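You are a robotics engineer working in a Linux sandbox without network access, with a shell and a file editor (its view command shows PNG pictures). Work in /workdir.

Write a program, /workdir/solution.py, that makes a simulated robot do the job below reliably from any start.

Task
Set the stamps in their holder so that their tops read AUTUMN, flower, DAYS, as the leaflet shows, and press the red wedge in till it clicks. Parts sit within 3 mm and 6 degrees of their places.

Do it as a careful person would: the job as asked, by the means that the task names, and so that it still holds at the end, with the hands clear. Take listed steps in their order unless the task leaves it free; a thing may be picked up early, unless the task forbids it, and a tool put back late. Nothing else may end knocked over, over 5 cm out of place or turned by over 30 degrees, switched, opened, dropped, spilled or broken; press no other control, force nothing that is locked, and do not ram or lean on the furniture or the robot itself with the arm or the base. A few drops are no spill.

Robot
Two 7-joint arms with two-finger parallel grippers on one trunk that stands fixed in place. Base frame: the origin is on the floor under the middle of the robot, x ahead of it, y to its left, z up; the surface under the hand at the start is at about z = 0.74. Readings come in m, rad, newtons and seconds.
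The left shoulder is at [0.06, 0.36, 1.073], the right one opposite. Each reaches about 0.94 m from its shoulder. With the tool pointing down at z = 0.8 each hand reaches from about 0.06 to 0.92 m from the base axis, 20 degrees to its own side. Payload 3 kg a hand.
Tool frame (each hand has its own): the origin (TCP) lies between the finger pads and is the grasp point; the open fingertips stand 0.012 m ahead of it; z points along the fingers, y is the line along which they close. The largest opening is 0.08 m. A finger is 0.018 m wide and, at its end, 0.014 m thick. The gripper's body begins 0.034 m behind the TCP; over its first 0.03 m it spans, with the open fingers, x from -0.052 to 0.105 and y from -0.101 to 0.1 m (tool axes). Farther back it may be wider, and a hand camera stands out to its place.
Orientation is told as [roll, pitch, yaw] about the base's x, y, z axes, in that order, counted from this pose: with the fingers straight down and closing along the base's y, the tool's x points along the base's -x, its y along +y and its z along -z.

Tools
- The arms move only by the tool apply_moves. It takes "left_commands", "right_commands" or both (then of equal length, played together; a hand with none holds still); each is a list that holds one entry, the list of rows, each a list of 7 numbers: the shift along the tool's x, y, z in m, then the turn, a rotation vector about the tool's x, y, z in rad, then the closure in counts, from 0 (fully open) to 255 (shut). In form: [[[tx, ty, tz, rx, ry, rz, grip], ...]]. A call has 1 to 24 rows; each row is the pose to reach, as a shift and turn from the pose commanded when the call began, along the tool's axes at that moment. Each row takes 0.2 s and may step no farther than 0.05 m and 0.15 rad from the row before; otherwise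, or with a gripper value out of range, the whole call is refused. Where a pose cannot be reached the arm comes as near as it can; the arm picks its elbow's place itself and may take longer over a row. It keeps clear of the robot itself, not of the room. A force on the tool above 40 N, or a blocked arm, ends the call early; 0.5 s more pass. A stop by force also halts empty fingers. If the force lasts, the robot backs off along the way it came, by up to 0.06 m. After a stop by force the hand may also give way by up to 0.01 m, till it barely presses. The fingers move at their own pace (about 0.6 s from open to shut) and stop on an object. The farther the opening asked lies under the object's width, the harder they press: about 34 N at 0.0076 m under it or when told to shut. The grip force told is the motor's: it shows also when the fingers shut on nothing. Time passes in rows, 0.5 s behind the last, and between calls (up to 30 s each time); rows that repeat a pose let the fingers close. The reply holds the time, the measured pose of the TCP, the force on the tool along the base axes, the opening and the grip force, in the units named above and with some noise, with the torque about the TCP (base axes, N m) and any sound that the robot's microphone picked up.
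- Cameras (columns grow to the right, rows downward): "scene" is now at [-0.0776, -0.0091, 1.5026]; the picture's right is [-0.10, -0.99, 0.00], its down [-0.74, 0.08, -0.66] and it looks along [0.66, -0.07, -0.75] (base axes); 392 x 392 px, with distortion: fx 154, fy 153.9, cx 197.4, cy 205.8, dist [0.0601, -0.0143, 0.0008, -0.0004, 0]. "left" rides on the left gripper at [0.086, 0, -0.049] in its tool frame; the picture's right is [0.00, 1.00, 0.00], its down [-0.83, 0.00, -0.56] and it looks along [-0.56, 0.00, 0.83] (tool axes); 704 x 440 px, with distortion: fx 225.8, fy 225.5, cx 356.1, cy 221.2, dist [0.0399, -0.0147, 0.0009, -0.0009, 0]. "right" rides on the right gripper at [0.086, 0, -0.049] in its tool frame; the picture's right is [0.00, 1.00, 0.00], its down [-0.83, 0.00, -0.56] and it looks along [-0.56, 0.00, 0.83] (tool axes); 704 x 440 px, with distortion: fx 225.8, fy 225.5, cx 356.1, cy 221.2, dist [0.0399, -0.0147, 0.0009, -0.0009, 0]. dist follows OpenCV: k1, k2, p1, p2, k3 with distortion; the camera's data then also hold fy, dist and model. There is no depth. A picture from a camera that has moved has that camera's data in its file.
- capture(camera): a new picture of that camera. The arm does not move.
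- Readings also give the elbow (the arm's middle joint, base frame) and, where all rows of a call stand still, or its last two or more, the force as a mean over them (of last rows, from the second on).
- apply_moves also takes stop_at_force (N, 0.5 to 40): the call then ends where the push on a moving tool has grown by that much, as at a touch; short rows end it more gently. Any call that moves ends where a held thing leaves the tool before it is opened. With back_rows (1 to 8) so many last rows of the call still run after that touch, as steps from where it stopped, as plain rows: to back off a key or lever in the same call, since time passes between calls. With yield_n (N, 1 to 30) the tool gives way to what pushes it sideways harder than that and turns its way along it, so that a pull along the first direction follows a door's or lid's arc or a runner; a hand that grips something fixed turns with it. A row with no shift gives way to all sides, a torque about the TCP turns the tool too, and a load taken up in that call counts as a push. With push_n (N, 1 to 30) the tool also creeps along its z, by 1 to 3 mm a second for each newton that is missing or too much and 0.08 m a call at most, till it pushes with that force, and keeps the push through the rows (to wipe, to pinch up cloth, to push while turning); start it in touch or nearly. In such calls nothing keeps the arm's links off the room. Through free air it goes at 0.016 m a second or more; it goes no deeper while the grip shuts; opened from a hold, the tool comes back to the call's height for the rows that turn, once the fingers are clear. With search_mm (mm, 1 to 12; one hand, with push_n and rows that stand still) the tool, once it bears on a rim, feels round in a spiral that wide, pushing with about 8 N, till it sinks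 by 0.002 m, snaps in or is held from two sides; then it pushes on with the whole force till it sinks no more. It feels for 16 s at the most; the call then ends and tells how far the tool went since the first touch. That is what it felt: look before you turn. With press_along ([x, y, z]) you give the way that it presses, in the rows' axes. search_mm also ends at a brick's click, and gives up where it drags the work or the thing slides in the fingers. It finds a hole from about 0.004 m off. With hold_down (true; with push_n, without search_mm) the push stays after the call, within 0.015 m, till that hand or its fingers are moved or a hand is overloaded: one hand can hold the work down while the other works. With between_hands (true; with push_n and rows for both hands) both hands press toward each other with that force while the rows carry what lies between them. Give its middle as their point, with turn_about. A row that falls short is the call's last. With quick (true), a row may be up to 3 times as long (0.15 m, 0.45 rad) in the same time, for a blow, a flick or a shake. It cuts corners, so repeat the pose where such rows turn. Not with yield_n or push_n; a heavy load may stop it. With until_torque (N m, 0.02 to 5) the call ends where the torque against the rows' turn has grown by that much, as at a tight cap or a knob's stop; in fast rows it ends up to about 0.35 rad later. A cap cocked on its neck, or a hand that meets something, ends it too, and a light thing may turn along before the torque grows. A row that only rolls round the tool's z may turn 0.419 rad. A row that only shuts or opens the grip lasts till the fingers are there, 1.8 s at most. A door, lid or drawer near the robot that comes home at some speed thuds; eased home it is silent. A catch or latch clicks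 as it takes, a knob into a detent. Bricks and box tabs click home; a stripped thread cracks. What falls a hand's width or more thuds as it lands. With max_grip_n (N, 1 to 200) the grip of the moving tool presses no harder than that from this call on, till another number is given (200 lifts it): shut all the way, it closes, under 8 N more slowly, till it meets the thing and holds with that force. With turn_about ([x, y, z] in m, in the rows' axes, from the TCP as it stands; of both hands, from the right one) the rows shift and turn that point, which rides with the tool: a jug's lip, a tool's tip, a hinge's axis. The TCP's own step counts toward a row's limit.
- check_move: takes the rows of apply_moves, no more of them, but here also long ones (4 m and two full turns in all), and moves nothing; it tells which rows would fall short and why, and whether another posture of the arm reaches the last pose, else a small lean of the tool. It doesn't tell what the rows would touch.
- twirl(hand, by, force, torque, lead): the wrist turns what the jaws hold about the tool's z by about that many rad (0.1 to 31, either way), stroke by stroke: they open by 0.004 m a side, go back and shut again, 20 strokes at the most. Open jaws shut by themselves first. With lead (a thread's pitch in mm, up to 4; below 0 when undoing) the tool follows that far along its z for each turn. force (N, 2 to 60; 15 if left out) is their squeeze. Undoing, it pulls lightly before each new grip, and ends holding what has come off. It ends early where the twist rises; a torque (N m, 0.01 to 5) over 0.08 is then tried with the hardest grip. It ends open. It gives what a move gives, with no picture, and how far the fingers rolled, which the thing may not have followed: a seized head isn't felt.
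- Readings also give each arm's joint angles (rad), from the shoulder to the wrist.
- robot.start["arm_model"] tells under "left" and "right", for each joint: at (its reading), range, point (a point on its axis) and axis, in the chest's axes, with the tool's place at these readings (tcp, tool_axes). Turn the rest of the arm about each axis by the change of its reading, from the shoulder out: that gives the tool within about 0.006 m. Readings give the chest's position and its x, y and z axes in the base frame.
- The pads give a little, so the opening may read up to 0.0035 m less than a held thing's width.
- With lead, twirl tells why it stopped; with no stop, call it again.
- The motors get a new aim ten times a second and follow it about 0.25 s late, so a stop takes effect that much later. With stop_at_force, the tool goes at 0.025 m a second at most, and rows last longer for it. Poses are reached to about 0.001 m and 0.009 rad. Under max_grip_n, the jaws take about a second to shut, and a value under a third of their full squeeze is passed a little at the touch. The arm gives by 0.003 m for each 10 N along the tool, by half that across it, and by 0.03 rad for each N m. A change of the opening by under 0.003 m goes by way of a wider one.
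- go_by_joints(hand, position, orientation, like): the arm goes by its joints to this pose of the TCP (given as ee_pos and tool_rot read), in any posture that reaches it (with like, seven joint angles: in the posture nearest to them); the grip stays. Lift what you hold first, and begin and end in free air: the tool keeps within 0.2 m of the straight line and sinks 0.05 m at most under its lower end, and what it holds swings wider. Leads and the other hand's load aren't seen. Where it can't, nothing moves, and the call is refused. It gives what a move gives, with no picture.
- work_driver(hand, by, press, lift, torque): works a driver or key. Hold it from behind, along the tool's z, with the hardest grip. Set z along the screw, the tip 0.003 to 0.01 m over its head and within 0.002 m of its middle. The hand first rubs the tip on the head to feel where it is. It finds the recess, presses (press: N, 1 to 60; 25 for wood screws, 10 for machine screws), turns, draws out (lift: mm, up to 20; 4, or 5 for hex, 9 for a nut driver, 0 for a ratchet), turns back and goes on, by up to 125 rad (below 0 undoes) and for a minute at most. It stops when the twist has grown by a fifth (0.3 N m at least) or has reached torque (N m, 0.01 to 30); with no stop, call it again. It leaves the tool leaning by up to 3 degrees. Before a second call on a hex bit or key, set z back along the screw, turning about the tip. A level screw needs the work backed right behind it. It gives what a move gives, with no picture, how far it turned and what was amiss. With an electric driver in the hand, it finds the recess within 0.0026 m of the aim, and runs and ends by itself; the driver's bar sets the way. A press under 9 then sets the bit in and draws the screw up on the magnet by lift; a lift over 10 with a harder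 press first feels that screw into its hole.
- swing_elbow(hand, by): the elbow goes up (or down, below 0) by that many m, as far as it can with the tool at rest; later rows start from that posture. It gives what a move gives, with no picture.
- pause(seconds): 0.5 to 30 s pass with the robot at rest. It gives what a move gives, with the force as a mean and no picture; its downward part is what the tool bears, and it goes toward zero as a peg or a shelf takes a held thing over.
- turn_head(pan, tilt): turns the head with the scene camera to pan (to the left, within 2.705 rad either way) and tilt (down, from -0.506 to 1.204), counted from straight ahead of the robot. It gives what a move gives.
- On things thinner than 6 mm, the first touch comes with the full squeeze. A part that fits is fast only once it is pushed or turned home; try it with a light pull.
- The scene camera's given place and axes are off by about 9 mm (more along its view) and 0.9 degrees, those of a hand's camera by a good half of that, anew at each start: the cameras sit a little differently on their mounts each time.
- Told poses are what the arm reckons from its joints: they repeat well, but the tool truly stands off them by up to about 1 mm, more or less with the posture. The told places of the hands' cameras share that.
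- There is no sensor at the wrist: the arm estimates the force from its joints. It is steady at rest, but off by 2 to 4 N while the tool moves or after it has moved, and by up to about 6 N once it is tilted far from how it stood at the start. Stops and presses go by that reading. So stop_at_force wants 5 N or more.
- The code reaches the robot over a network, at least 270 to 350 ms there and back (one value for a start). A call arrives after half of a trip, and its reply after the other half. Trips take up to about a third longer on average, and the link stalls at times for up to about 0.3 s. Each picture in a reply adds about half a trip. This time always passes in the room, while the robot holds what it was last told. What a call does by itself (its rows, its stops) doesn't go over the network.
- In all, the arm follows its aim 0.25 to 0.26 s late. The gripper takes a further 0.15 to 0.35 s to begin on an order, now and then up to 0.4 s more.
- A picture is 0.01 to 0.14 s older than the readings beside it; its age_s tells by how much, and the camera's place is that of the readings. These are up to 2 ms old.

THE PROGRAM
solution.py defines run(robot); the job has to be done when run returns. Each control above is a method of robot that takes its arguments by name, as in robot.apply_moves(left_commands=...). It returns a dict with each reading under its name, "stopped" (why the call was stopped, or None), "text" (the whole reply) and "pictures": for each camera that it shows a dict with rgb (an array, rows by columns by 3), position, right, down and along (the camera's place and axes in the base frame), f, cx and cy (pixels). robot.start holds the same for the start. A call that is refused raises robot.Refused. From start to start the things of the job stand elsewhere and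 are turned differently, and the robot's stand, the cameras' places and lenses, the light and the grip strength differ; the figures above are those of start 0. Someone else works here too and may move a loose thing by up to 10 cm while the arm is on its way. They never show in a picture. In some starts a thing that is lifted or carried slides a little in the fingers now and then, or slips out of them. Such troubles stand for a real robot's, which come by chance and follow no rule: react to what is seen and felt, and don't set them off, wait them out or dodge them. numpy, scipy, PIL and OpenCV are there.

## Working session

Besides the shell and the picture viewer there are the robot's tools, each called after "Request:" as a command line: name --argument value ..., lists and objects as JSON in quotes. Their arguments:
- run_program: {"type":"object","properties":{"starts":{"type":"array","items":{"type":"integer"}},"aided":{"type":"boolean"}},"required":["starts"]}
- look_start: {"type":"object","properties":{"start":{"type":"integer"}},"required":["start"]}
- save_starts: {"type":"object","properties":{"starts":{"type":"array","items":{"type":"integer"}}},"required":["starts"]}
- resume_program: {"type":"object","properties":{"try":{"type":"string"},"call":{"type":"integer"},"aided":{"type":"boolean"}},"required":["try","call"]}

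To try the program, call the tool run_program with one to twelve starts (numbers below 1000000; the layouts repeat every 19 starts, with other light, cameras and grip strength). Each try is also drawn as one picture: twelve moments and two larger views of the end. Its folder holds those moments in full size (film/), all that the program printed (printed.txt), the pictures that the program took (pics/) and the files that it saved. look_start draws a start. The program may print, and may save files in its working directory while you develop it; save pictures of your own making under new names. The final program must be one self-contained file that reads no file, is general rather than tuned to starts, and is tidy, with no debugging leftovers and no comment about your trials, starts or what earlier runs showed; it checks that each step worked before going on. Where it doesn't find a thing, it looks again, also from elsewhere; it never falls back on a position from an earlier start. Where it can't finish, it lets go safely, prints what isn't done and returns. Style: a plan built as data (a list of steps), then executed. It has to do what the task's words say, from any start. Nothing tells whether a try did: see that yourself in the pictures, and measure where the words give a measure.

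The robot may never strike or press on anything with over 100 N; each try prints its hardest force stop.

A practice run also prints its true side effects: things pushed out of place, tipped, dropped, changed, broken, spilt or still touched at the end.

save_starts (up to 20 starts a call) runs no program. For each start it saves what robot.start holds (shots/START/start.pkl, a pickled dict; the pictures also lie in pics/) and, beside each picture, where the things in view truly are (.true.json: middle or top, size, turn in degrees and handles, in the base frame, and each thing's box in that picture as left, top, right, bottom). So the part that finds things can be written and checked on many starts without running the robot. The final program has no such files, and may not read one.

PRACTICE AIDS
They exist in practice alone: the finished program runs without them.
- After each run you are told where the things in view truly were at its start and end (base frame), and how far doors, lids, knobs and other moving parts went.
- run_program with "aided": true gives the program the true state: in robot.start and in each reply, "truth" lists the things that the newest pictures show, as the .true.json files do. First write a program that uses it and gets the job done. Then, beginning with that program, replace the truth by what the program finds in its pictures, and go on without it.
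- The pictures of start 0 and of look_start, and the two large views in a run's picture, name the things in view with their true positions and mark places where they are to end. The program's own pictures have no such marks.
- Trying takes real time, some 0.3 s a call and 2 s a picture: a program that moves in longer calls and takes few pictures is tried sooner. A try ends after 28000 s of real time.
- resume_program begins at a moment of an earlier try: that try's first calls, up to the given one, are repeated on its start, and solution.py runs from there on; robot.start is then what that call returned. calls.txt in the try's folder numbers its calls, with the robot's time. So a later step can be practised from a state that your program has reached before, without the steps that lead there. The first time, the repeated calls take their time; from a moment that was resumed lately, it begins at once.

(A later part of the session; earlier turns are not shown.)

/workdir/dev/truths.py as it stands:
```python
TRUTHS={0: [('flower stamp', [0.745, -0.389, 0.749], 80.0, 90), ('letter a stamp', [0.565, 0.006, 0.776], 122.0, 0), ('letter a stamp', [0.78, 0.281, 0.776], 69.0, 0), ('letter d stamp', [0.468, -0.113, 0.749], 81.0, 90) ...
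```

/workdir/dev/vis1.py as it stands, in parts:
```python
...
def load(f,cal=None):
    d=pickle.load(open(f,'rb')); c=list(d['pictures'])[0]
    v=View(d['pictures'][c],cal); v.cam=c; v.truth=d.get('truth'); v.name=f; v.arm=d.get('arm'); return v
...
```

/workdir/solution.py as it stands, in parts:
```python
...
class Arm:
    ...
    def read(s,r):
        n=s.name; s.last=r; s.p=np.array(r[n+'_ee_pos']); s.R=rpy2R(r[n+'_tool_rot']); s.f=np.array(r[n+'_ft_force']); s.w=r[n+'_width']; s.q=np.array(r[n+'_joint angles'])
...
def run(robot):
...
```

View /workdir/v/m1.png

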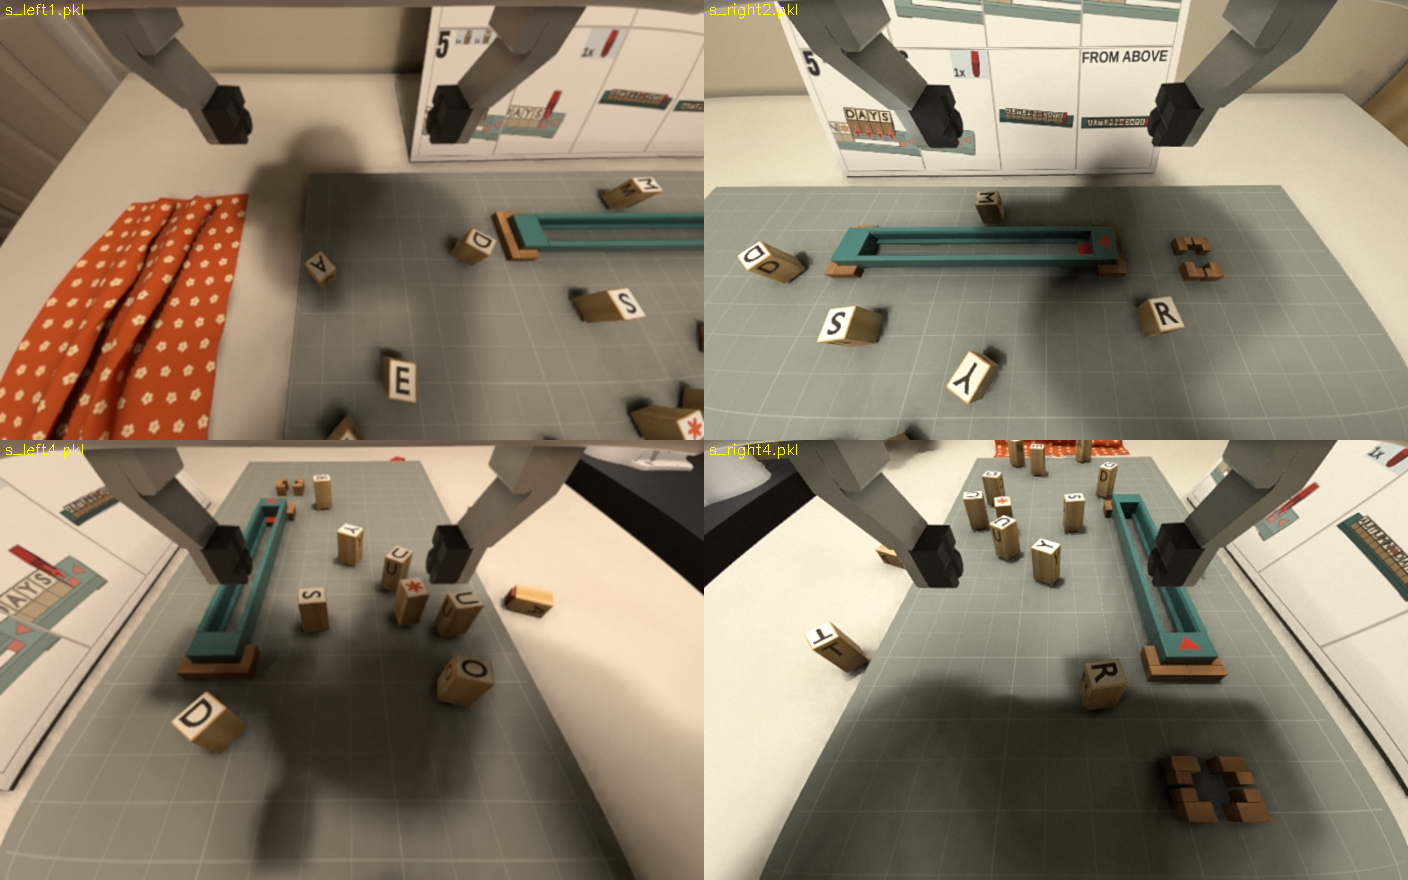

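```bash
mkdir -p /workdir/src && cd /workdir && cat > src/a_head.py <<'E'
"""Sets the stamps AUTUMN, flower, DAYS in their holder and locks them with the red wedge.

The hand cameras survey the bench and are calibrated on the stamps' labels. Each part is then
looked at closely, stood up or moved within reach if need be, lowered into the slot by feel and
checked in a picture. Lengths are in metres and angles in radians, except where it says otherwise.
"""
import itertools
from dataclasses import dataclass, replace

import cv2
import numpy as np
from scipy.optimize import least_squares
from scipy.spatial import ConvexHull
from scipy.spatial.transform import Rotation

# ------------------------------------------------------------------ the things of the job

FLOWER, WEDGE, UNREAD, HOLDER = "flower", "wedge", "unread stamp", "holder"
ROW = [*"AUTUMN", FLOWER, *"DAYS"]
REVERSIBLE = {"N", "O", FLOWER, WEDGE}          # these look the same after half a turn

MM = 0.001
UP = np.array([0.0, 0.0, 1.0])
TABLE_Z, BOARD_Z, LEDGE_Z, RIM_Z = 0.740, 0.758, 0.762, 0.779
STAMP_SIZE = np.array([0.018, 0.022, 0.036])    # along the line of text, up the letter, foot to top
WEDGE_SIZE = np.array([0.012, 0.022, 0.036])
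HOLDER_SIZE = np.array([0.256, 0.035, 0.021])
HEIGHT = STAMP_SIZE[2]
SLOT_END = 0.1064                               # from the holder's middle to either end of its slot
WEDGE_HOME_Z = 0.783                            # height of the wedge's middle once it has clicked
TRIANGLE_X = 0.119                              # the red mark at the wedge's end of the holder

# Blocks in the holder's frame (x along the text, y up the letters): x, y, half sizes, top.
BOARD = (0.0, -0.077, 0.345, 0.165, BOARD_Z)
HOLDER_BLOCKS = [(0.0, 0.0, SLOT_END, 0.0115, LEDGE_Z),
                 (0.0, 0.0145, 0.128, 0.003, RIM_Z), (0.0, -0.0145, 0.128, 0.003, RIM_Z),
                 (0.1173, 0.0, 0.011, 0.0175, RIM_Z), (-0.1173, 0.0, 0.011, 0.0175, RIM_Z)]
FITTINGS = [(0.123, 0.0, 0.015, 0.027, 0.768), (-0.123, 0.0, 0.015, 0.027, 0.768),  # holder's jig
            (0.200, -0.008, 0.020, 0.025, 0.771),                                   # wooden nest
            (-0.505, -0.085, 0.115, 0.165, 0.773)]                                  # cloth
LEAFLET_FOOT, LEAFLET_HALF_WIDTH, LEAFLET_SLOPE = 0.106, 0.23, np.radians(60)

# The marks on the labels as strokes, in millimetres from the label's middle.
GLYPHS = {
    "A": [[(-5.35, -8.3), (0, 6.1), (5.35, -8.3)], [(-3, -2.2), (3, -2.2)]],
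    "U": [[(-5, 9), (-5, -2.6), (-3.9, -5), (-1.6, -6.3), (1.6, -6.3), (3.9, -5), (5, -2.6), (5, 9)]],
    "T": [[(-5.15, 6.3), (5.15, 6.3)], [(0, 6.3), (0, -6.5)]],
    "M": [[(-5.1, -9), (-5, 6.2), (0, -0.5), (5, 6.2), (5.1, -9)]],
    "N": [[(-5.1, -9), (-5.1, 6.45), (5.1, -6.45), (5.1, 9)]],
    "D": [[(-5, 6.25), (-5, -6.25), (1, -6), (3.5, -4.4), (5, -1.7), (5, 1.7), (3.5, 4.4), (1, 6),
           (-5, 6.25)]],
    "Y": [[(-4.8, 7.3), (0, 0.3), (4.8, 7.3)], [(0, 0.3), (0, -6.6)]],
    "S": [[(2.8, 5), (1.6, 6.1), (-1.5, 5.9), (-3, 4), (-2.2, 1.6), (2.2, -1.4), (3, -3.8), (2.1, -5.6),
           (-1, -6.4), (-3.2, -4.9)]],
    "E": [[(3.1, 6.2), (-3.2, 6.2), (-3.2, -6.2), (3.2, -6.2)], [(-3.2, 0), (2.9, 0)]],
    "O": [[(5.25 * np.cos(a), 6.35 * np.sin(a)) for a in np.radians(range(0, 361, 20))]],
    "R": [[(-4.6, -9), (-4.6, 6.3), (-0.2, 6.1), (1.5, 4.6), (1.6, 2.3), (-0.1, 0.2), (-4.3, 0)],
          [(-0.6, 0), (5.1, -8.2)]],
    FLOWER: [[(0, -5.9), (0, 5.9)], [(-5.1, -3), (5.1, 3)], [(-5.1, 3), (5.1, -3)]],
}


class Stuck(Exception):
    """A step of the plan can't be finished."""


# ------------------------------------------------------------------ geometry

def turn(axis, angle):
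    return Rotation.from_rotvec(np.multiply.outer(angle, axis)).as_matrix()


def heading(vector):
    return np.arctan2(vector[1], vector[0])


def wrap(angle):
    return (angle + np.pi) % (2 * np.pi) - np.pi


def grid(*axes):
    return np.array(list(itertools.product(*axes)), float)


def box_corners(size):
    return grid(*[(-0.5, 0.5)] * 3) * size


def climb(score, start, step, halvings=4):
    """Pattern search for the largest value of `score`, which rates many rows of values at once."""
    best, step = np.array(start, float), np.array(step, float)
    moves = grid(*[(0, -1, 1)] * len(best))
    for _ in range(5 * halvings):
        scores = score(best + moves * step)
        pick = int(np.argmax(scores))
        best = best + moves[pick] * step
        if pick == 0:
            step, halvings = step / 2, halvings - 1
            if not halvings:
                break
    return best, float(scores[pick])


@dataclass(eq=False)
class Part:
    """A stamp, the wedge or the holder. The columns of `axes` go with its sizes."""
    name: str
    centre: np.ndarray
    axes: np.ndarray

    @property
    def size(self):
        return {WEDGE: WEDGE_SIZE, HOLDER: HOLDER_SIZE}.get(self.name, STAMP_SIZE)

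    @property
    def uprightness(self):
        """1 on its foot, 0 lying, -1 on its head."""
        return round(self.axes[2, 2])

    @property
    def half_height(self):
        return abs(self.axes[2]) @ self.size / 2

    @property
    def top(self):
        return self.centre + UP * self.half_height

    @property
    def corners(self):
        return self.centre + box_corners(self.size) @ self.axes.T

    def distance(self, point):
        return np.linalg.norm((self.centre - point)[:2])

    def block(self):
        """Its outline as an obstacle: x, y, heading, half sizes, top."""
        a, b = np.sort(np.argsort(abs(self.axes[2]))[:2])
        return [*self.centre[:2], heading(self.axes[:, a]), self.size[a] / 2, self.size[b] / 2, self.top[2]]


def block_gaps(blocks, points):
    """How far each point lies outside each block: along its length, along its width and above it."""
    x, y, angle, half_x, half_y, top = np.asarray(blocks).T[:, :, None]
    dx, dy = points[:, 0] - x, points[:, 1] - y
    return (abs(np.cos(angle) * dx + np.sin(angle) * dy) - half_x,
            abs(np.cos(angle) * dy - np.sin(angle) * dx) - half_y, points[:, 2] - top)


class Bench:
    """What is known of the work place."""

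    def __init__(self, holder):
        self.holder = holder
        self.board = replace(holder)
        self.parts = []

    def fixtures(self):
        return [[*(frame.centre + frame.axes @ [x, y, 0])[:2], heading(frame.axes[:, 0]), *rest]
                for frame, blocks in ((self.board, [BOARD] + FITTINGS), (self.holder, HOLDER_BLOCKS))
                for x, y, *rest in blocks]

    def blocks(self, without=None):
        return np.array(self.fixtures() + [part.block() for part in self.parts if part is not without])

    def spot(self, x, y, z):
        """The point at (x, y) from the board's middle, in the holder's axes."""
        return np.r_[(self.board.centre + self.board.axes @ [BOARD[0] + x, BOARD[1] + y, 0])[:2], z]

    def levels(self, point):
        """The heights of the surfaces on which a part with its middle over `point` may rest."""
        blocks = np.array(self.fixtures())
        outside = np.maximum(*block_gaps(blocks, point[None])[:2])[:, 0]
        lowest = max([TABLE_Z, *blocks[outside < -0.004, 5]])
        return sorted({z for z in [TABLE_Z, *blocks[outside < 0.012, 5]] if z >= lowest})

    def clearances(self, points, radii, blocks):
        """The least distance of some balls from the table, the leaflet and each block."""
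        gaps = np.linalg.norm(np.maximum(block_gaps(blocks, points), 0), axis=0)
        along, back, _ = ((points - self.board.centre) @ self.board.axes).T
        table = points[:, 2] - TABLE_Z
        leaflet = np.maximum(table * np.cos(LEAFLET_SLOPE) - (back - LEAFLET_FOOT) * np.sin(LEAFLET_SLOPE),
                             abs(along) - LEAFLET_HALF_WIDTH)
        return (np.vstack([table, leaflet, gaps]) - radii).min(axis=1)

    def place(self, index):
        """The part of that number in the row as it is to stand; the wedge comes after the stamps."""
        x = -SLOT_END + STAMP_SIZE[0] * (index + 0.5)
        name, z = (ROW[index], LEDGE_Z + HEIGHT / 2) if index < len(ROW) else (WEDGE, WEDGE_HOME_Z)
        if name == WEDGE:
            x = (x - STAMP_SIZE[0] / 2 + SLOT_END) / 2
        return Part(name, np.r_[(self.holder.centre + x * self.holder.axes[:, 0])[:2], z], self.holder.axes)

    def nearest(self, point, names, within=np.inf):
        found = [part for part in self.parts if part.name in names and part.distance(point) < within]
        return min(found, key=lambda part: part.distance(point), default=None)

E
cat > src/b_vision.py <<'E'

# ------------------------------------------------------------------ pictures

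class Camera:
    """A pinhole with distortion. `mount` corrects its told place and axes: a shift and a turn."""

    def __init__(self, picture, mount):
        axes = np.column_stack([picture["right"], picture["down"], picture["along"]])
        self.position = picture["position"] + axes @ mount[:3]
        self.axes = axes @ Rotation.from_rotvec(mount[3:]).as_matrix()
        self.focal = np.array([picture["f"], picture.get("fy", picture["f"])])
        self.middle = np.array([picture["cx"], picture["cy"]])
        self.dist = picture.get("dist", np.zeros(5))

    def project(self, points):
        local = (points - self.position) @ self.axes
        depth = np.maximum(local[..., 2], 1e-4)
        x, y = local[..., 0] / depth, local[..., 1] / depth
        r2 = np.minimum(x * x + y * y, 4.0)
        k1, k2, p1, p2, k3 = self.dist
        gain = 1 + r2 * (k1 + r2 * (k2 + r2 * k3))
        return np.stack([x * gain + 2 * p1 * x * y + p2 * (r2 + 2 * x * x),
                         y * gain + 2 * p2 * x * y + p1 * (r2 + 2 * y * y)], -1) * self.focal + self.middle

    def cast(self, point, z):
        """Where the line of sight through `point` is at height z."""
        sight = point - self.position
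        return self.position + sight * (z - self.position[2]) / sight[2]

    def coarseness(self, points):
        """The length of a pixel on a level surface."""
        sight = self.position - points
        return (sight ** 2).sum(-1) / np.maximum(sight[..., 2], 1e-4) / self.focal[0]


class View(Camera):
    """A picture as maps of brightness and hue. `hidden` lists convex bodies that block the sight."""

    def __init__(self, picture, mount=np.zeros(6), hidden=()):
        super().__init__(picture, mount)
        rgb = np.asarray(picture["rgb"], np.float32)
        red, green, blue = cv2.split(cv2.GaussianBlur(rgb, (0, 0), 0.6) + 4)
        self.grey = rgb[..., 1].copy()
        self.warm, self.red = (red - blue) / (red + blue), (red - green) / (red + green)
        rows, columns = np.indices(self.grey.shape)
        self.clear = np.uint8(np.hypot(columns - self.middle[0], rows - self.middle[1]) < 1.6 * self.focal[0])
        for body in hidden:
            cv2.fillConvexPoly(self.clear, cv2.convexHull(self.project(body).astype(np.int32)), 0)
        self.clear = cv2.erode(self.clear, np.ones((5, 5), np.uint8), borderValue=0)
        self.warm -= np.median(self.warm[self.clear > 0])
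        self.red -= np.median(self.red[self.clear > 0])

    def sample(self, image, points):
        pixels = self.project(np.atleast_2d(points)).astype(np.float32)
        return cv2.remap(image, pixels.reshape(-1, pixels.shape[-2], 2), None,
                         cv2.INTER_LINEAR).reshape(points.shape[:-1])

    def sees(self, points):
        return (self.sample(self.clear, points) > 0) & ((points - self.position) @ self.axes[:, 2] > 0)

    def shows(self, point, radius, coarsest):
        """Whether a level patch is in full view, not too slanted and sharp enough."""
        sight = self.position - point
        return (self.coarseness(point) < coarsest and sight[2] > 0.4 * np.linalg.norm(sight)
                and self.sees(point + grid((-radius, 0, radius), (-radius, 0, radius), [0])).all())


def level_grid(middle, reach, step, z):
    """A square of points at height z, as an array of rows and columns."""
    ticks = np.arange(-reach, reach, step)
    x, y = np.meshgrid(middle[0] + ticks, middle[1] + ticks, indexing="ij")
    return np.stack([x, y, np.full_like(x, z)], -1)


# ------------------------------------------------------------------ reading the labels

def draw_glyph(name, u, v, blur):
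    """The brightness of a label at (u, v) millimetres from its middle."""
    canvas = np.zeros((320, 320), np.uint8)
    strokes = [np.round(np.array(stroke) * 10 + 160).astype(np.int32) for stroke in GLYPHS[name]]
    cv2.polylines(canvas, strokes, False, 255, 28 if name == FLOWER else 23)
    canvas[:86] = canvas[235:] = 0
    soft = cv2.GaussianBlur(canvas.astype(np.float32), (0, 0), blur * 10)
    return 255 - cv2.remap(soft, np.float32(u * 10 + 160), np.float32(v * 10 + 160), cv2.INTER_LINEAR)


def standardise(values):
    values = values - values.mean(-1, keepdims=True)
    return values / (np.linalg.norm(values, axis=-1, keepdims=True) + 1e-6)


class Labels:
    """Finds the labels of standing stamps by correlation with the glyphs."""

    def __init__(self):
        self.u, self.v = grid(np.linspace(-7.2, 7.2, 21), np.linspace(-9, 9, 27)).T
        self.templates = {name: standardise(draw_glyph(name, self.u[None], self.v[None], 0.55)[0])
                          for name in GLYPHS}
        self.yaws = np.radians(np.arange(0, 360, 10))
        x, y = grid(range(-11, 12), range(-11, 12)).T
        cos, sin = np.cos(self.yaws)[:, None], np.sin(self.yaws)[:, None]
        u, v = cos * x + sin * y, cos * y - sin * x
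        self.masks = np.float32((abs(u) < 7.3) & (abs(v) < 9.3))
        bank = np.array([draw_glyph(name, u, v, 0.8) for name in GLYPHS])
        bank = (bank - (bank * self.masks).sum(-1, keepdims=True) / self.masks.sum(-1, keepdims=True)) * self.masks
        self.bank = (bank / np.linalg.norm(bank, axis=-1, keepdims=True)).reshape(-1, len(x))

    def points(self, poses, z):
        x, y, yaw = poses.T[:, :, None]
        x, y = (x + (np.cos(yaw) * self.u - np.sin(yaw) * self.v) * MM,
                y + (np.sin(yaw) * self.u + np.cos(yaw) * self.v) * MM)
        return np.stack([x, y, np.full_like(x, z)], -1)

    def spot(self, view, z):
        """Likely labels in one picture, taken to be at height z: (score, point, [(name, yaw), ...])."""
        plane = level_grid(view.position, 0.26, MM, z)
        usable = np.uint8(view.sees(plane) & (view.coarseness(plane) < 2.0 * MM))
        usable = cv2.erode(usable, np.ones((17, 17), np.uint8))[11:-11, 11:-11] > 0
        grey = cv2.GaussianBlur(view.sample(view.grey, plane), (0, 0), 0.6) + 4
        ink = 1 - grey / cv2.morphologyEx(grey, cv2.MORPH_CLOSE, np.ones((7, 7), np.uint8))
        ink = cv2.blur(ink * (ink > 0.1), (15, 15))
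        likely = (ink > 0.035) & (ink > 0.7 * cv2.dilate(ink, np.ones((9, 9), np.uint8)))
        cells = np.argwhere(usable & likely[11:-11, 11:-11])
        patches = np.lib.stride_tricks.sliding_window_view(grey, (23, 23))[tuple(cells.T)].reshape(-1, 23 * 23)
        patches = patches - patches.mean(1, keepdims=True)
        spread = patches ** 2 @ self.masks.T - (patches @ self.masks.T) ** 2 / self.masks.sum(1)
        scores = (patches @ self.bank.T).reshape(-1, len(GLYPHS), len(self.yaws)) / np.sqrt(spread + 500)[:, None]
        best, found = scores.max((1, 2)), []
        while best.size and best.max() > 0.62:
            peak = np.argmax(best)
            apart = np.linalg.norm(cells - cells[peak], axis=1)
            rivals = scores[apart < 2.5].max(0)
            guesses = [(name, self.yaws[np.argmax(row)]) for name, row in zip(GLYPHS, rivals)
                       if row.max() > best[peak] - 0.08]
            found.append((best[peak], plane[tuple(cells[peak] + 11)], guesses))
            best = np.where(apart < 13, 0, best)
        return found

    def fit(self, views, name, point, yaw):
        """Refines a guess in all the pictures that show it: (score, stamp). Unseen, it scores None."""
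        views = [view for view in views if view.shows(point, 0.008, 2.0 * MM)]
        if not views:
            return None, None
        weights = np.array([view.coarseness(point) ** -2 for view in views])

        def score(poses):
            points = self.points(poses, point[2])
            return np.average([standardise(view.sample(view.grey, points)) @ self.templates[name]
                               for view in views], 0, weights)

        pose, value = climb(score, [*point[:2], yaw], [0.7 * MM, 0.7 * MM, 0.06])
        for other in {"S": [np.pi], FLOWER: [-np.pi / 3, np.pi / 3]}.get(name, []):
            pose, value = max((pose, value), climb(score, pose + [0, 0, other], [0.3 * MM, 0.3 * MM, 0.03], 3),
                              key=lambda result: result[1])
        points, template = self.points(pose[None], point[2])[0], self.templates[name]
        paper, ink = points[template > 0.7 * template.max()], points[template < 0.7 * template.min()]
        warmth, redness = np.average([(view.sample(view.warm, paper).mean(),
                                       view.sample(view.red, ink).mean() - view.sample(view.red, paper).mean())
                                      for view in views], 0, weights)
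        self.last = (warmth, redness)
        if warmth > 0.16 or (name == FLOWER and redness < 0.08):
            value = 0.0
        return value, Part(name, np.r_[pose[:2], point[2] - HEIGHT / 2], turn(UP, pose[2]))

    def update(self, bench, views):
        """Brings the bench's standing stamps up to date with what the pictures show."""
        for part in [part for part in bench.parts if part.name in GLYPHS and part.uprightness == 1]:
            close = [view for view in views if view.shows(part.top, 0.013, 1.5 * MM)]
            score, fitted = self.fit(close, part.name, part.top, heading(part.axes[:, 0]))
            if score is not None and score > 0.74:
                part.centre, part.axes = fitted.centre, fitted.axes
            elif score is not None:
                bench.parts.remove(part)
        spots = [(*spot, view) for view in views for spot in self.spot(view, BOARD_Z + HEIGHT - 0.004)]
        for _, point, guesses, view in sorted(spots, key=lambda spot: -spot[0]):
            if any(part.name in GLYPHS and part.distance(view.cast(point, part.top[2])) < 0.011
                   for part in bench.parts):
                continue
            tops = [view.cast(point, z + HEIGHT) for z in {TABLE_Z, *np.array(bench.fixtures())[:, 5]}]
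            fits = [self.fit(views, name, top, yaw) for top in tops for name, yaw in guesses
                    if np.isclose(bench.levels(top), top[2] - HEIGHT).any()]
            score, stamp = max(fits, key=lambda fit: fit[0] or 0, default=(None, None))
            if (score or 0) > 0.82:
                bench.parts = [part for part in bench.parts if part.distance(stamp.centre) > 0.012] + [stamp]


def calibrate(labels, bench, pictures):
    """Finds the hand cameras' mounts from where the same labels show in several pictures."""
    top, marks, sightings = BOARD_Z + HEIGHT, [], []
    for number, (hand, picture, hidden) in enumerate(pictures):
        view = View(picture, hidden=hidden)
        for _, point, guesses in labels.spot(view, top):
            score, stamp = max((labels.fit([view], name, point, yaw) for name, yaw in guesses),
                               key=lambda fit: fit[0] or 0)
            if (score or 0) < 0.82 or bench.levels(stamp.top) != [BOARD_Z]:
                continue
            same = [k for k, mark in enumerate(marks) if mark.name == stamp.name and mark.distance(point) < 0.02]
            marks += [] if same else [stamp]
            sightings.append((number, same[0] if same else len(marks) - 1, *view.project(stamp.top)))
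    hands = sorted({hand for hand, _, _ in pictures})
    usual = np.array([0.004] * 3 + [0.009] * 3)
    sightings = np.array(sightings).reshape(-1, 4)

    def errors(values):
        mounts = dict(zip(hands, values[:6 * len(hands)].reshape(-1, 6) * usual))
        tops = np.array([mark.top for mark in marks]) + np.c_[values[6 * len(hands):].reshape(-1, 2) * MM,
                                                              np.zeros(len(marks))]
        misses = []
        for number, (hand, picture, _) in enumerate(pictures):
            seen = sightings[sightings[:, 0] == number]
            misses.append(Camera(picture, mounts[hand]).project(tops[seen[:, 1].astype(int)]) - seen[:, 2:])
        return np.r_[values[:6 * len(hands)], np.vstack(misses).ravel() / 0.3]

    if len(sightings) < len(marks) + 6 * len(hands):
        return None
    values = least_squares(errors, np.zeros(6 * len(hands) + 2 * len(marks)), loss="soft_l1", f_scale=1.5).x
    return dict(zip(hands, values[:6 * len(hands)].reshape(-1, 6) * usual))


# ------------------------------------------------------------------ finding things by their outline

class Outline:
    """Rates poses of a convex body by the step in hue across its outline in the pictures."""

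    def __init__(self, corners, hue, contrast, spacing):
        self.hue, self.contrast = hue, contrast
        hull, samples = ConvexHull(corners), []
        normals = hull.equations[:, :3]
        for face, side in itertools.product(range(len(normals)), range(3)):
            other = hull.neighbors[face, side]
            if other > face and normals[face] @ normals[other] < 0.9999:
                a, b = corners[np.delete(hull.simplices[face], side)]
                count = int(np.clip(np.linalg.norm(b - a) / spacing, 1, 24))
                samples += [(a + (b - a) * (k + 0.5) / count, b - a, normals[face], normals[other])
                            for k in range(count)]
        self.points, self.edges, self.left, self.right = np.array(samples).transpose(1, 0, 2)

    def score(self, views, centres, axes, margin=0.0):
        total, count = 0.0, 1e-6
        for view in views:
            sight = self.points - (view.position - centres)[:, None] @ axes
            on_outline = (sight * self.left).sum(-1) * (sight * self.right).sum(-1) < 0
            across = np.cross(self.edges, sight)
            across *= np.sign((across * (self.left + self.right)).sum(-1, keepdims=True))
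            width = np.maximum(margin, 1.3 * np.linalg.norm(sight, axis=-1, keepdims=True) / view.focal[0])
            across *= width / (np.linalg.norm(across, axis=-1, keepdims=True) + 1e-12)
            inner, outer = (centres[:, None] + (self.points + side * across) @ axes.transpose(0, 2, 1)
                            for side in (-1, 1))
            counted = on_outline & view.sees(outer)
            hue = getattr(view, self.hue)
            total += (np.tanh((view.sample(hue, inner) - view.sample(hue, outer)) / self.contrast) * counted).sum(1)
            count += counted.sum(1)
        return total / np.maximum(count, 0.2 * len(self.points))

    def fit(self, views, part, slack=0.0, yaws=(0.0,)):
        """Shifts and turns the part on its surface, searching `slack` around: (score, fitted part)."""
        def moved(poses):
            return part.centre + poses * [1, 1, 0], turn(UP, poses[:, 2]) @ part.axes

        pose, swing = np.zeros(3), 2 * MM / part.size.max()
        if slack:
            shifts = np.linspace(-slack, slack, 5)
            poses = grid(shifts, shifts, yaws)
            pose = poses[np.argmax(self.score(views, *moved(poses), slack / 2))]
            pose, _ = climb(lambda p: self.score(views, *moved(p), 2.5 * MM), pose, [2 * MM, 2 * MM, 2 * swing], 2)
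        pose, score = climb(lambda p: self.score(views, *moved(p)), pose, [0.8 * MM, 0.8 * MM, swing], 3)
        centres, axes = moved(pose[None])
        return score, Part(part.name, centres[0], axes[0])


def tapered_corners(size, foot, taper):
    """The corners of a block that narrows to the size `foot` over the last `taper` of its height."""
    body = box_corners(size - UP * taper) + UP * taper / 2
    return np.vstack([body, grid((-0.5, 0.5), (-0.5, 0.5), [-0.5]) * [*foot, size[2]]])


OUTLINES = {HOLDER: Outline(box_corners(HOLDER_SIZE), "red", -0.2, 0.003),
            WEDGE: Outline(tapered_corners(WEDGE_SIZE, (0.008, 0.022), 0.009), "red", 0.45, 0.004),
            UNREAD: Outline(tapered_corners(STAMP_SIZE, (0.015, 0.019), 0.003), "warm", 0.2, 0.004)}


def spot_holder(views):
    """The long teal holder, roughly, from pictures of the whole table; None if none shows it."""
    fits = []
    for view in views:
        plane = level_grid((0.65, 0.0), 0.65, 0.003, RIM_Z - 0.005)
        teal = np.uint8(view.sees(plane) & (view.sample(view.red, plane) < -0.09))
        count, blobs = cv2.connectedComponents(cv2.morphologyEx(teal, cv2.MORPH_CLOSE, np.ones((9, 9), np.uint8)))
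        for points in (plane[blobs == k] for k in range(1, count)):
            axes = np.linalg.svd(points - points.mean(0), full_matrices=False)[2]
            extent = np.ptp(points @ axes.T, axis=0)
            if 0.18 < extent[0] < 0.33 and extent[1] < 0.08:
                along = axes[0] * -np.sign(axes[0, 1])
                guess = Part(HOLDER, np.r_[points.mean(0)[:2], RIM_Z - HOLDER_SIZE[2] / 2], turn(UP, heading(along)))
                fits.append(OUTLINES[HOLDER].fit([view], guess, 0.016, (-0.04, 0.0, 0.04)))
    score, holder = max(fits, key=lambda fit: fit[0], default=(0, None))
    return (holder, [round(f[0],2) for f in fits]) if score > 0.2 else (None,fits)

E
cat > dev/mk.py <<'E'
import glob,sys
src=''.join(open(f).read() for f in sorted(glob.glob('/workdir/src/*.py')))
open('/workdir/dev/sol.py','w').write(src)
if len(sys.argv)>1: open('/workdir/solution.py','w').write(src+(open('/workdir/dev/wrap.py').read() if sys.argv[1]=='dev' else ''))
E
python3 dev/mk.py && cat > dev/u1.py <<'E'
from sol import *
import pickle,time
from truths import TRUTHS
def HB(s):
    T=TRUTHS[s%19]; h=[t for t in T if 'holder' in t[0]]; r=[t for t in T if 'letter r' in t[0]]; e=[t for t in T if 'letter e' in t[0]]
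    return np.array(h[0][1][:2]) if h else np.array(r[0][1][:2])-[-.065,-.15] if r else np.array(e[0][1][:2])-[-.12,.26]
if __name__=='__main__':
  import glob
  for s in sorted(int(f.split('/')[1]) for f in glob.glob('shots/*')):
    d=pickle.load(open(f'shots/{s}/start.pkl','rb')); t=time.time(); o=[]
    for c,p in d['pictures'].items():
        h,sc=spot_holder([View(p)]); o.append((c[0],None if h is None else (((h.centre[:2]-HB(s))*1000).round().tolist(),round(float(np.degrees(heading(h.axes[:,0]))),1),sc)))
    print(s,o,round(time.time()-t,1))
E
python3 dev/u1.py
```

```text
0 [('s', ([-12.0, -14.0], -88.1, [0.4])), ('r', ([7.0, 0.0], -90.3, [0.54])), ('l', ([-0.0, -10.0], -89.7, [0.6]))] 0.7
1 [('s', ([26.0, 23.0], -91.8, [0.55])), ('r', ([2.0, 2.0], -91.3, [0.38])), ('l', ([-1.0, -0.0], -89.1, [0.46]))] 0.7
2 [('s', ([-21.0, -8.0], -92.1, [0.33])), ('r', ([2.0, 15.0], -90.1, [0.6])), ('l', ([-10.0, -10.0], -89.4, [0.52]))] 0.6
3 [('s', ([24.0, -5.0], -91.1, [0.47])), ('r', ([5.0, 3.0], -90.2, [0.56])), ('l', ([-0.0, -6.0], -90.7, [0.5]))] 0.6
4 [('s', ([6.0, 27.0], -89.4, [0.43])), ('r', ([-7.0, 7.0], -91.8, [0.4])), ('l', ([2.0, -3.0], -88.7, [0.46]))] 0.6
5 [('s', ([-25.0, -12.0], -87.9, [0.42])), ('r', ([0.0, 3.0], -89.1, [0.53])), ('l', ([6.0, -12.0], -90.1, [0.54]))] 0.5
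6 [('s', ([10.0, -29.0], -92.5, [0.41])), ('r', ([4.0, 11.0], -89.9, [0.58])), ('l', ([9.0, -7.0], -90.3, [0.52]))] 0.3
7 [('s', ([-19.0, -0.0], -94.2, [0.32])), ('r', ([-1.0, -4.0], -90.2, [0.56])), ('l', ([3.0, -2.0], -88.9, [0.45]))] 0.3
8 [('s', ([9.0, 16.0], -91.5, [0.41])), ('r', ([-2.0, 5.0], -90.4, [0.43])), ('l', ([1.0, -5.0], -89.4, [0.45]))] 0.5
9 [('s', ([6.0, -5.0], -90.6, [0.47])), ('r', ([-2.0, -24.0], -88.5, [0.4])), ('l', ([-10.0, -7.0], -89.6, [0.5]))] 0.6
10 [('s', ([36.0, -17.0], -91.6, [0.47])), ('r', ([-2.0, 11.0], -90.1, [0.57])), ('l', ([9.0, -7.0], -89.9, [0.5]))] 0.5
11 [('s', ([16.0, -0.0], -94.5, [0.41])), ('r', ([1.0, 5.0], -90.9, [0.52])), ('l', ([-9.0, -0.0], -87.8, [0.39]))] 0.6
12 [('s', ([8.0, 10.0], -93.1, [0.39])), ('r', ([-7.0, 15.0], -90.2, [0.56])), ('l', ([0.0, -13.0], -89.6, [0.49]))] 0.6
13 [('s', ([3.0, 3.0], -90.8, [0.39])), ('r', ([-9.0, 3.0], -89.9, [0.52])), ('l', ([-10.0, -0.0], -88.8, [0.45]))] 0.4
14 [('s', ([-3.0, 3.0], -93.9, [0.4])), ('r', ([-1.0, 0.0], -90.6, [0.47])), ('l', ([4.0, -11.0], -88.9, [0.47]))] 0.7
15 [('s', ([-7.0, 8.0], -92.6, [0.43])), ('r', ([6.0, 2.0], -90.2, [0.61])), ('l', ([-10.0, -9.0], -89.7, [0.48]))] 0.6
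16 [('s', ([-7.0, -8.0], -91.4, [0.38])), ('r', ([-1.0, 2.0], -90.8, [0.55])), ('l', ([16.0, -15.0], -90.5, [0.54]))] 0.7
17 [('s', ([-10.0, 9.0], -92.0, [0.35])), ('r', ([13.0, 22.0], -89.8, [0.65])), ('l', ([-1.0, -3.0], -89.5, [0.51]))] 0.6
18 [('s', ([16.0, 22.0], -94.0, [0.48])), ('r', ([7.0, -3.0], -89.6, [0.51])), ('l', ([-2.0, -2.0], -88.5, [0.41]))] 0.6
```

```bash
cd /workdir && python3 - <<'E'
s=open('src/b_vision.py').read()
s=s.replace("""    return (holder, [round(f[0],2) for f in fits]) if score > 0.2 else (None,fits)
""","""    return holder if score > 0.2 else None


STANDING, ON_HEAD = np.eye(3), turn([0, 1, 0], np.pi)
LYING = [turn([0, 1, 0], np.pi / 2), turn([0, 1, 0], np.pi / 2) @ turn(UP, np.pi / 2)]


def fit_block(bench, views, name, point, slack):
    \"\"\"The wedge or a stamp that shows no label near `point`, however it rests: (score, part).\"\"\"
    views = sorted((view for view in views if view.shows(point, 0.006, 3.0 * MM)),
                   key=lambda view: view.coarseness(point))[:6]
    fits = []
    for level, axes in itertools.product(bench.levels(point) if views else [], [STANDING] + LYING):
        guess = Part(name, point, axes)
        guess.centre = np.r_[point[:2], level + guess.half_height]
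        fits.append(OUTLINES[name].fit(views, guess, slack, np.radians(range(0, 180, 20))))
    return max(fits, key=lambda fit: fit[0], default=(0.0, None))


def find_blocks(bench, views, name):
    \"\"\"All wedges, or all stamps that haven't been read, from the patches of their colour.\"\"\"
    outline, found = OUTLINES[name], []
    for level in (TABLE_Z, BOARD_Z):
        plane = level_grid(bench.spot(0, 0, 0), 0.55, 0.003, level + 0.010)
        total, count = np.zeros((2, *plane.shape[:2]), np.float32)
        for view in views:
            seen = view.sees(plane) & (view.coarseness(plane) < 3.0 * MM)
            total += seen * np.clip(view.sample(getattr(view, outline.hue), plane) / outline.contrast, -0.5, 1.3)
            count += seen
        colour = cv2.blur(cv2.morphologyEx(total / np.maximum(count, 1), cv2.MORPH_TOPHAT, np.ones((15, 15))), (4, 4))
        peaks = (colour > 0.4) & (colour == cv2.dilate(colour, np.ones((9, 9))))
        for point in plane[peaks & (count > 0)]:
            gaps = bench.clearances(point[None], 0, bench.blocks()[1 + len(HOLDER_BLOCKS) * 0:])
            if level in bench.levels(point) and gaps.min() > 0.002:
                found.append(fit_block(bench, views, name, point, 0.008))
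    return sorted(found, key=lambda fit: -fit[0])
""")
open('src/b_vision.py','w').write(s)
E
cat > src/c_arm.py <<'E'

# ------------------------------------------------------------------ the arms

SIDES = {"left": 1, "right": -1}
TOOL_DOWN = np.diag([-1.0, 1.0, -1.0])
FULL_OPENING = 0.08
CAMERA_IN_TOOL = np.array([0.086, 0.0, -0.049])
TIP_AHEAD, FINGER_HALF_WIDTH = 0.012, 0.009
UPPER_ARM, FOREARM, ARM_SPAN = 0.327, 0.393, 0.719
WRIST_BEHIND, WRIST_ASIDE = 0.207, 0.088
# The underside of the hand as (half its width along tool y, outline in tool x and z).
HAND_SHELL = [(0.102, [(-0.032, -0.09), (-0.028, -0.05), (-0.02, -0.034), (0.02, -0.034), (0.028, -0.05),
                       (0.032, -0.09)]),
              (0.050, [(-0.054, -0.085), (-0.054, -0.046), (-0.032, -0.046)]),
              (0.066, [(0.03, -0.07), (0.094, -0.048), (0.102, -0.054), (0.113, -0.073)])]


def shell_points():
    rows = []
    for half_width, outline in HAND_SHELL:
        for a, b in zip(outline, outline[1:]):
            for x, z in np.linspace(a, b, int(np.hypot(*np.subtract(a, b)) / 0.012) + 2):
                rows += [(x, y, z) for y in np.linspace(-half_width, half_width, int(half_width / 0.006))]
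    return np.unique(np.round(rows, 4), axis=0)


SHELL_POINTS = shell_points()


def finger_points(opening):
    """Points on the two fingers in the tool's frame, an array for each. They thicken toward the hand."""
    x, across, z = grid((-FINGER_HALF_WIDTH, 0, FINGER_HALF_WIDTH), (0, 0.5, 1), np.linspace(TIP_AHEAD, -0.034, 8)).T
    y = opening / 2 + across * (0.014 + 0.26 * (TIP_AHEAD - z))
    return [np.c_[x, side * y, z] for side in (-1, 1)]


@dataclass
class Pose:
    """A pose of the TCP in which the fingers close along a level line. Tilt is about that line."""
    point: np.ndarray
    yaw: float
    tilt: float

    @property
    def axes(self):
        cy, sy, ct, st = np.cos(self.yaw), np.sin(self.yaw), np.cos(self.tilt), np.sin(self.tilt)
        return np.array([[-cy * ct, -sy, -cy * st], [-sy * ct, cy, -sy * st], [st, 0.0, -ct]])

    def shifted(self, shift):
        return replace(self, point=self.point + shift)

    def at_height(self, z):
        return replace(self, point=np.r_[self.point[:2], z])

    def toward(self, other, share):
        return Pose(self.point + share * (other.point - self.point), self.yaw + share * (other.yaw - self.yaw),
                    self.tilt + share * (other.tilt - self.tilt))

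    def to_base(self, points):
        return self.point + points @ self.axes.T

E
python3 dev/mk.py; cat > dev/u2.py <<'E'
from sol import *
import pickle,time,glob,sys
from u1 import HB,TRUTHS
np.set_printoptions(precision=1,suppress=True,linewidth=200)
def nm(t): return 'wedge' if 'wedge' in t else 'flower' if 'flower' in t else t[7].upper()
def loadp(f):
    d=pickle.load(open(f,'rb')); c=list(d['pictures'])[0]; p,R,w=d['arm']
    return c,d['pictures'][c],[p+q@R.T for q in finger_points(w)]
def truth(s):
    T=list(TRUTHS[s%19])+([('letter o stamp',[.58,.13,.776],-104,0)] if s%19==0 else [])
    return [(nm(t[0]),np.array(t[1]),t[2],t[3]) for t in T if 'wedge' in t[0] or t[0].endswith('stamp')]
def cmp(p,T):
    t=min(T,key=lambda t:np.linalg.norm(t[1]-p.centre)); e=(p.centre-t[1])*1000
    return f"{p.name}{'' if t[0]==p.name else '!'+t[0]} {e} {np.degrees(wrap(heading(p.axes[:,0])-np.radians(t[2]))):.0f}"
if __name__=='__main__':
  L=Labels(); W={}
  for s in [0,3,7,14]:
    T=truth(s); t0=time.time()
    h=spot_holder([View(p) for p in pickle.load(open(f'shots/{s}/start.pkl','rb'))['pictures'].values()])
    pics=[loadp(f) for f in sorted(glob.glob(f'runs/006_start{s}/s_*.pkl'))]
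    sc,h=OUTLINES[HOLDER].fit([View(p,hidden=hd) for c,p,hd in pics],h,.02,(-.04,0,.04)); print(s,'holder raw',round(sc,2),(h.centre[:2]-HB(s))*1000,time.time()-t0)
    M=calibrate(L,Bench(h),pics); print({c:m*1000 for c,m in M.items()},time.time()-t0)
    V=[View(p,M[c],hd) for c,p,hd in pics]
    sc,h=OUTLINES[HOLDER].fit(V,h,.004); print('holder',round(sc,2),(h.centre[:2]-HB(s))*1000,np.degrees(heading(h.axes[:,0])))
    b=Bench(h); L.update(b,V); print(time.time()-t0, len(b.parts), len([t for t in T if t[3]==0 and t[0]!='wedge']))
    o=[]
    for p in b.parts: sc=L.fit(V,p.name,p.top,heading(p.axes[:,0]))[0]; o.append(cmp(p,T)+' %.2f w%.2f r%.2f'%(sc,*L.last))
    print(' | '.join(o))
    for name in (WEDGE,UNREAD):
        F=find_blocks(b,V,name); print(name,time.time()-t0,[(round(sc,2),cmp(p,T),p.uprightness) for sc,p in F if p])
        if name==WEDGE: b.parts.append(F[0][1])
    W[s]=(M,b)
  pickle.dump(W,open('dev/W.pkl','wb'))
E
python3 dev/u2.py
```

```text
0 holder raw 0.27 [5.3 0.9] 0.794501781463623
{'left': array([-0.8,  3.2,  5.9,  4.1, -3.2,  4.4]), 'right': array([ 0.5, -4.4, -2.4,  0.6, -4.2, -1.3])} 15.594583749771118
holder 0.42 [ 1.1 -1.3] -90.06436327907417
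70.87001991271973 13 12
A [-0.9 -0.7  0. ] 0 0.98 w0.11 r0.05 | R [ 0.4 -0.2  0. ] 0 0.99 w0.09 r0.06 | M [-0.7 -0.9  0. ] 1 0.98 w0.05 r0.04 | O [-0.1 -1.7  0. ] -179 0.95 w0.07 r0.06 | E [-0.9 -0.8  0. ] 1 0.96 w0.04 r0.04 | T [ 0.6 -0.5  0. ] -0 0.95 w0.05 r0.04 | A [-0.2 -0.6  0. ] 1 0.96 w0.01 r0.03 | Y [ 0.3 -0.3  0. ] -1 0.95 w0.03 r0.03 | S [ 0.5 -0.2  0. ] -0 0.95 w0.03 r0.04 | U [-0.4 -0.5  0. ] 0 0.90 w0.04 r0.02 | U [ 0.9 -0.1  0. ] 0 0.94 w0.05 r0.03 | N [ 0.3 -0.8  0. ] -0 0.89 w0.11 r0.02 | T!N [16.8 21.9  0. ] -57 0.83 w0.01 r0.00
wedge 72.56972193717957 [(0.49, 'wedge [ 0.3 -0.4  0. ] 179', 1), (0.13, 'wedge!D [1.3 1.4 2. ] 160', 0)]
unread stamp 73.88093161582947 [(0.62, 'unread stamp!D [-0.1 -0.6  0. ] 79', 0), (0.59, 'unread stamp!flower [ 0.1 -1.4  0. ] 2', 0), (0.59, 'unread stamp!flower [ 0.1 -1.4  0. ] 2', 0)]
3 holder raw 0.34 [3.2 1. ] 0.6940128803253174
{'left': array([ -5. ,  -0. ,   4.7,  -8. ,   7.8, -10.6]), 'right': array([-3.1, -2. ,  1.6,  3.2,  4.6,  3.2])} 15.69955039024353
holder 0.43 [ 1.2 -1. ] -89.7857541633074
75.83298516273499 12 12
flower [ 0.2 -0.8  0. ] -180 0.96 w0.03 r0.31 | A [ 0.5 -0.7  0. ] 0 0.96 w0.02 r0.05 | R [ 0.6 -0.9  0. ] 0 0.96 w0.09 r0.07 | N [ 0.5 -1.   0. ] 0 0.97 w0.01 r0.06 | E [-0.4 -1.   0. ] 0 0.94 w0.03 r0.05 | U [ 0.1 -1.1  0. ] 0 0.97 w0.02 r0.04 | T [ 0.1 -1.2  0. ] 0 0.96 w0.02 r0.04 | A [-1.1 -0.7  0. ] 0 0.89 w0.02 r0.04 | Y [-0.4 -1.1  0. ] -0 0.98 w-0.06 r0.05 | O [-0.8 -0.6  0. ] 2 0.93 w0.05 r0.05 | D [ 0.3 -0.7  0. ] -0 0.90 w0.09 r0.04 | S [ 0.6 -1.2  0. ] -0 0.94 w0.01 r0.04
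wedge 77.17396759986877 [(0.53, 'wedge [ 1.  -1.3  0. ] 180', 1), (0.16, 'wedge!U [-3.6 10.5  9. ] -53', 1), (0.14, 'wedge!M [ 7.2 -6.1  7. ] -141', 1)]
unread stamp 78.52207636833191 [(0.68, 'unread stamp!M [-2.  -1.9  0. ] -179', 0), (0.6, 'unread stamp!U [ 0.  -3.5  0. ] -56', 0), (0.5, 'unread stamp!U [-1.8  4.7  9. ] -151', 1), (0.46, 'unread stamp!wedge [ 5.  -0.9  0. ] -146', 1)]
7 holder raw 0.32 [-0.3 -3.2] 0.5784225463867188
{'left': array([-4.1, -1.6, -2.9, -5.4,  2.8,  3.7]), 'right': array([ 1.4,  4.1,  3.4, 11.5,  7.6, -0.3])} 18.086116790771484
holder 0.4 [-0.1 -0.2] -89.7442316614406
77.69240713119507 13 13
U [-1.8  0.3  0. ] 1 0.96 w0.01 r0.03 | Y [-0.9  0.   0. ] 0 0.94 w0.02 r0.05 | A [-1.5  0.1  0. ] 0 0.97 w0.07 r0.03 | D [-1.2  0.3  0. ] -0 0.98 w0.02 r0.04 | O [-1.4  0.2  0. ] -179 0.96 w0.08 r0.04 | S [-1.2  0.3  0. ] -0 0.95 w0.06 r0.05 | R [ 0.1 -0.2  0. ] 0 0.95 w0.09 r0.06 | flower [-1.3  0.3  0. ] -180 0.92 w0.07 r0.25 | N [-1.4 -0.   0. ] -0 0.96 w0.08 r0.04 | E [-1.3  0.1  0. ] 0 0.93 w0.03 r0.03 | U [-1.6 -0.1  0. ] -1 0.94 w0.05 r0.04 | T [-1.3  0.1  0. ] 0 0.97 w-0.05 r0.04 | M [-0.9 -0.2  0. ] 0 0.87 w0.10 r0.03
wedge 79.11896705627441 [(0.48, 'wedge [ 0.1 -0.9  0. ] 141', 0), (0.48, 'wedge [ 0.1 -0.9  0. ] 141', 0)]
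unread stamp 81.3192675113678 [(0.57, 'unread stamp!A [-2.3  0.3  0. ] 120', 0), (0.48, 'unread stamp!wedge [-0.1  0.5  5. ] -136', 0), (0.18, 'unread stamp!A [  6.7  33.5 -27. ] -71', 0), (0.18, 'unread stamp!A [  6.7  33.5 -27. ] -71', 0)]
14 holder raw 0.29 [ 0.3 -4.1] 0.7341616153717041
{'left': array([ 3.8, -0.6, -3.9,  0.8,  2.8,  2.7]), 'right': array([-2.5,  0.2, -4.9,  0.1,  0.1, -1.3])} 16.14916443824768
holder 0.43 [-0.1 -1.1] -89.79532819356564
71.0946934223175 12 12
R [-0.6 -0.8  0. ] -0 0.96 w0.09 r0.07 | D [-1.   0.3  0. ] 1 0.93 w0.08 r0.06 | A [-1.5  0.5  0. ] -0 0.92 w0.06 r0.04 | A [-0.8  0.3  0. ] -0 0.98 w0.04 r0.04 | E [-1.1  0.3  0. ] 0 0.95 w0.04 r0.04 | T [-0.6 -0.7  0. ] -0 0.96 w0.06 r0.07 | N [-0.6 -0.7  0. ] 179 0.88 w0.01 r0.03 | O [-1.2  0.   0. ] -179 0.96 w0.10 r0.06 | U [-0.9 -1.   0. ] -0 0.98 w0.02 r0.04 | U [-0.9 -0.8  0. ] 1 0.98 w0.11 r0.05 | S [-0.9 -0.9  0. ] -0 0.95 w0.03 r0.05 | M [-1.1  0.4  0. ] -0 0.90 w0.05 r0.04
wedge 72.54120826721191 [(0.56, 'wedge [-0.9 -0.2  0. ] -2', 1), (0.17, 'wedge!Y [-1.1 -0.6  0. ] 12', 0), (0.13, 'wedge!flower [-0.3 -2.   2. ] 12', 0)]
unread stamp 75.83223390579224 [(0.66, 'unread stamp!Y [-1.3 -0.4  0. ] 0', 0), (0.54, 'unread stamp!flower [-2.7 -1.2  0. ] -86', 0), (0.37, 'unread stamp!A [ 2.3  8.4 -9. ] 177', 0), (0.22, 'unread stamp!U [ 22.1  20.2 -25. ] 84', 0), (0.16, 'unread stamp!N [-19.7   5.2 -25. ] -44', 0), (0.1, 'unread stamp!A [-39.3   4.6 -27. ] -71', 0)]
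```

```bash
cd /workdir && ls src && cat > dev/u3.py <<'E'
from u2 import *
import cProfile,pstats
W=pickle.load(open('dev/W.pkl','rb')); L=Labels(); s=0; M,b=W[s]; b.parts=[]
V=[View(p,M[c],hd) for c,p,hd in [loadp(f) for f in sorted(glob.glob(f'runs/006_start{s}/s_*.pkl'))]]
T=truth(s)
for v in V:
    o=[]
    for sc,pt,g in L.spot(v,.79):
        t=min(T,key=lambda t:np.linalg.norm(t[1][:2]-pt[:2])); ok=np.linalg.norm(t[1][:2]-pt[:2])<.008
        o.append(f"{'+' if ok else ''}{sc*100:.0f}:{len(g)}")
    print(' '.join(o))
cProfile.run('L.update(b,V)','/tmp/p'); pstats.Stats('/tmp/p').sort_stats('cumtime').print_stats(9)
E
python3 dev/u3.py | cut -c1-170
```

```text
a_head.py
b_vision.py
c_arm.py
+97:2 +91:1 76:1 71:1 71:3 70:1 69:1 68:3 68:3 67:2 67:3 66:2 66:1 66:3 65:1 65:2 65:3 64:5 64:2 64:4 62:4 62:2
+99:1 +98:1 +97:1 78:2 76:3 75:1 75:3 74:1 72:1 71:3 70:6 70:3 69:1 69:3 69:3 69:6 69:5 68:1 68:2 68:3 67:2 67:4 67:4 66:3 66:1 66:3 66:2 66:4 65:6 65:4 65:2 65:4 65:2 64
86:3 74:1 73:2 72:3 70:2 70:2 69:3 69:3 68:2 68:1 68:1 68:3 67:1 67:3 67:4 67:4 67:2 67:2 66:4 66:4 66:5 65:4 65:3 64:4 64:4 64:1 64:4 63:2 63:5 63:5 63:4 63:5 62:4 62:1 
+96:1 78:1 73:1 66:4
+95:2 74:1 70:4 69:3 68:5 67:2 67:2 67:2 67:2 67:3 67:2 66:1 64:6 64:4 63:7 63:5
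+90:1 +90:2 71:4 70:1 69:2 68:4 68:3 67:3 66:2 64:3 62:3
76:2 71:1 67:5
+96:1 +93:1 +92:1 +90:1 83:2 79:1 75:2 74:3 74:6 73:6 72:2 72:4 71:5 69:3 69:6 67:4 67:4 67:4 67:4 66:6 66:7 66:3 65:3 65:5 65:2 64:5 63:1
+96:1 +95:1 +93:1 +91:1 +88:1 82:1 81:1 79:2 75:3 75:5 72:2 72:2 71:5 70:8 70:2 70:1 70:2 69:5 69:1 68:1 68:2 68:4 67:4 67:3 67:4 67:3 67:4 67:4 67:4 67:3 66:4 66:4 66:2 
+96:1 +91:1 76:3 76:3 67:4 67:4 66:4 65:1 64:4 64:7 63:3
+98:1 +96:1 +95:1 +94:1 81:1 80:2 75:2 72:2 72:1 70:5 70:4 69:5 69:2 68:7 68:1 68:5 67:7 67:3 67:2 66:2 65:3 65:6 65:7 65:7 64:2 64:5
+96:1 +95:1 69:3 68:3 68:3 68:2 66:1 64:5
Wed Dec 23 13:39:28 2026    /tmp/p

         3881728 function calls in 53.320 seconds

   Ordered by: cumulative time
   List reduced from 154 to 9 due to restriction <9>

   ncalls  tottime  percall  cumtime  percall filename:lineno(function)
        1    0.000    0.000   53.320   53.320 {built-in method builtins.exec}
        1    0.002    0.002   53.320   53.320 <string>:1(<module>)
        1    0.049    0.049   53.318   53.318 /workdir/dev/sol.py:361(update)
     1028    0.124    0.000   50.781    0.049 /workdir/dev/sol.py:335(fit)
     1510    0.256    0.000   48.970    0.032 /workdir/dev/sol.py:89(climb)
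    16695    0.649    0.000   48.560    0.003 /workdir/dev/sol.py:342(score)
    60551    0.573    0.000   39.345    0.001 /workdir/dev/sol.py:249(sample)
    60551   31.314    0.001   33.153    0.001 /workdir/dev/sol.py:211(project)
    60551    4.568    0.000    4.568    0.000 {remap}
```

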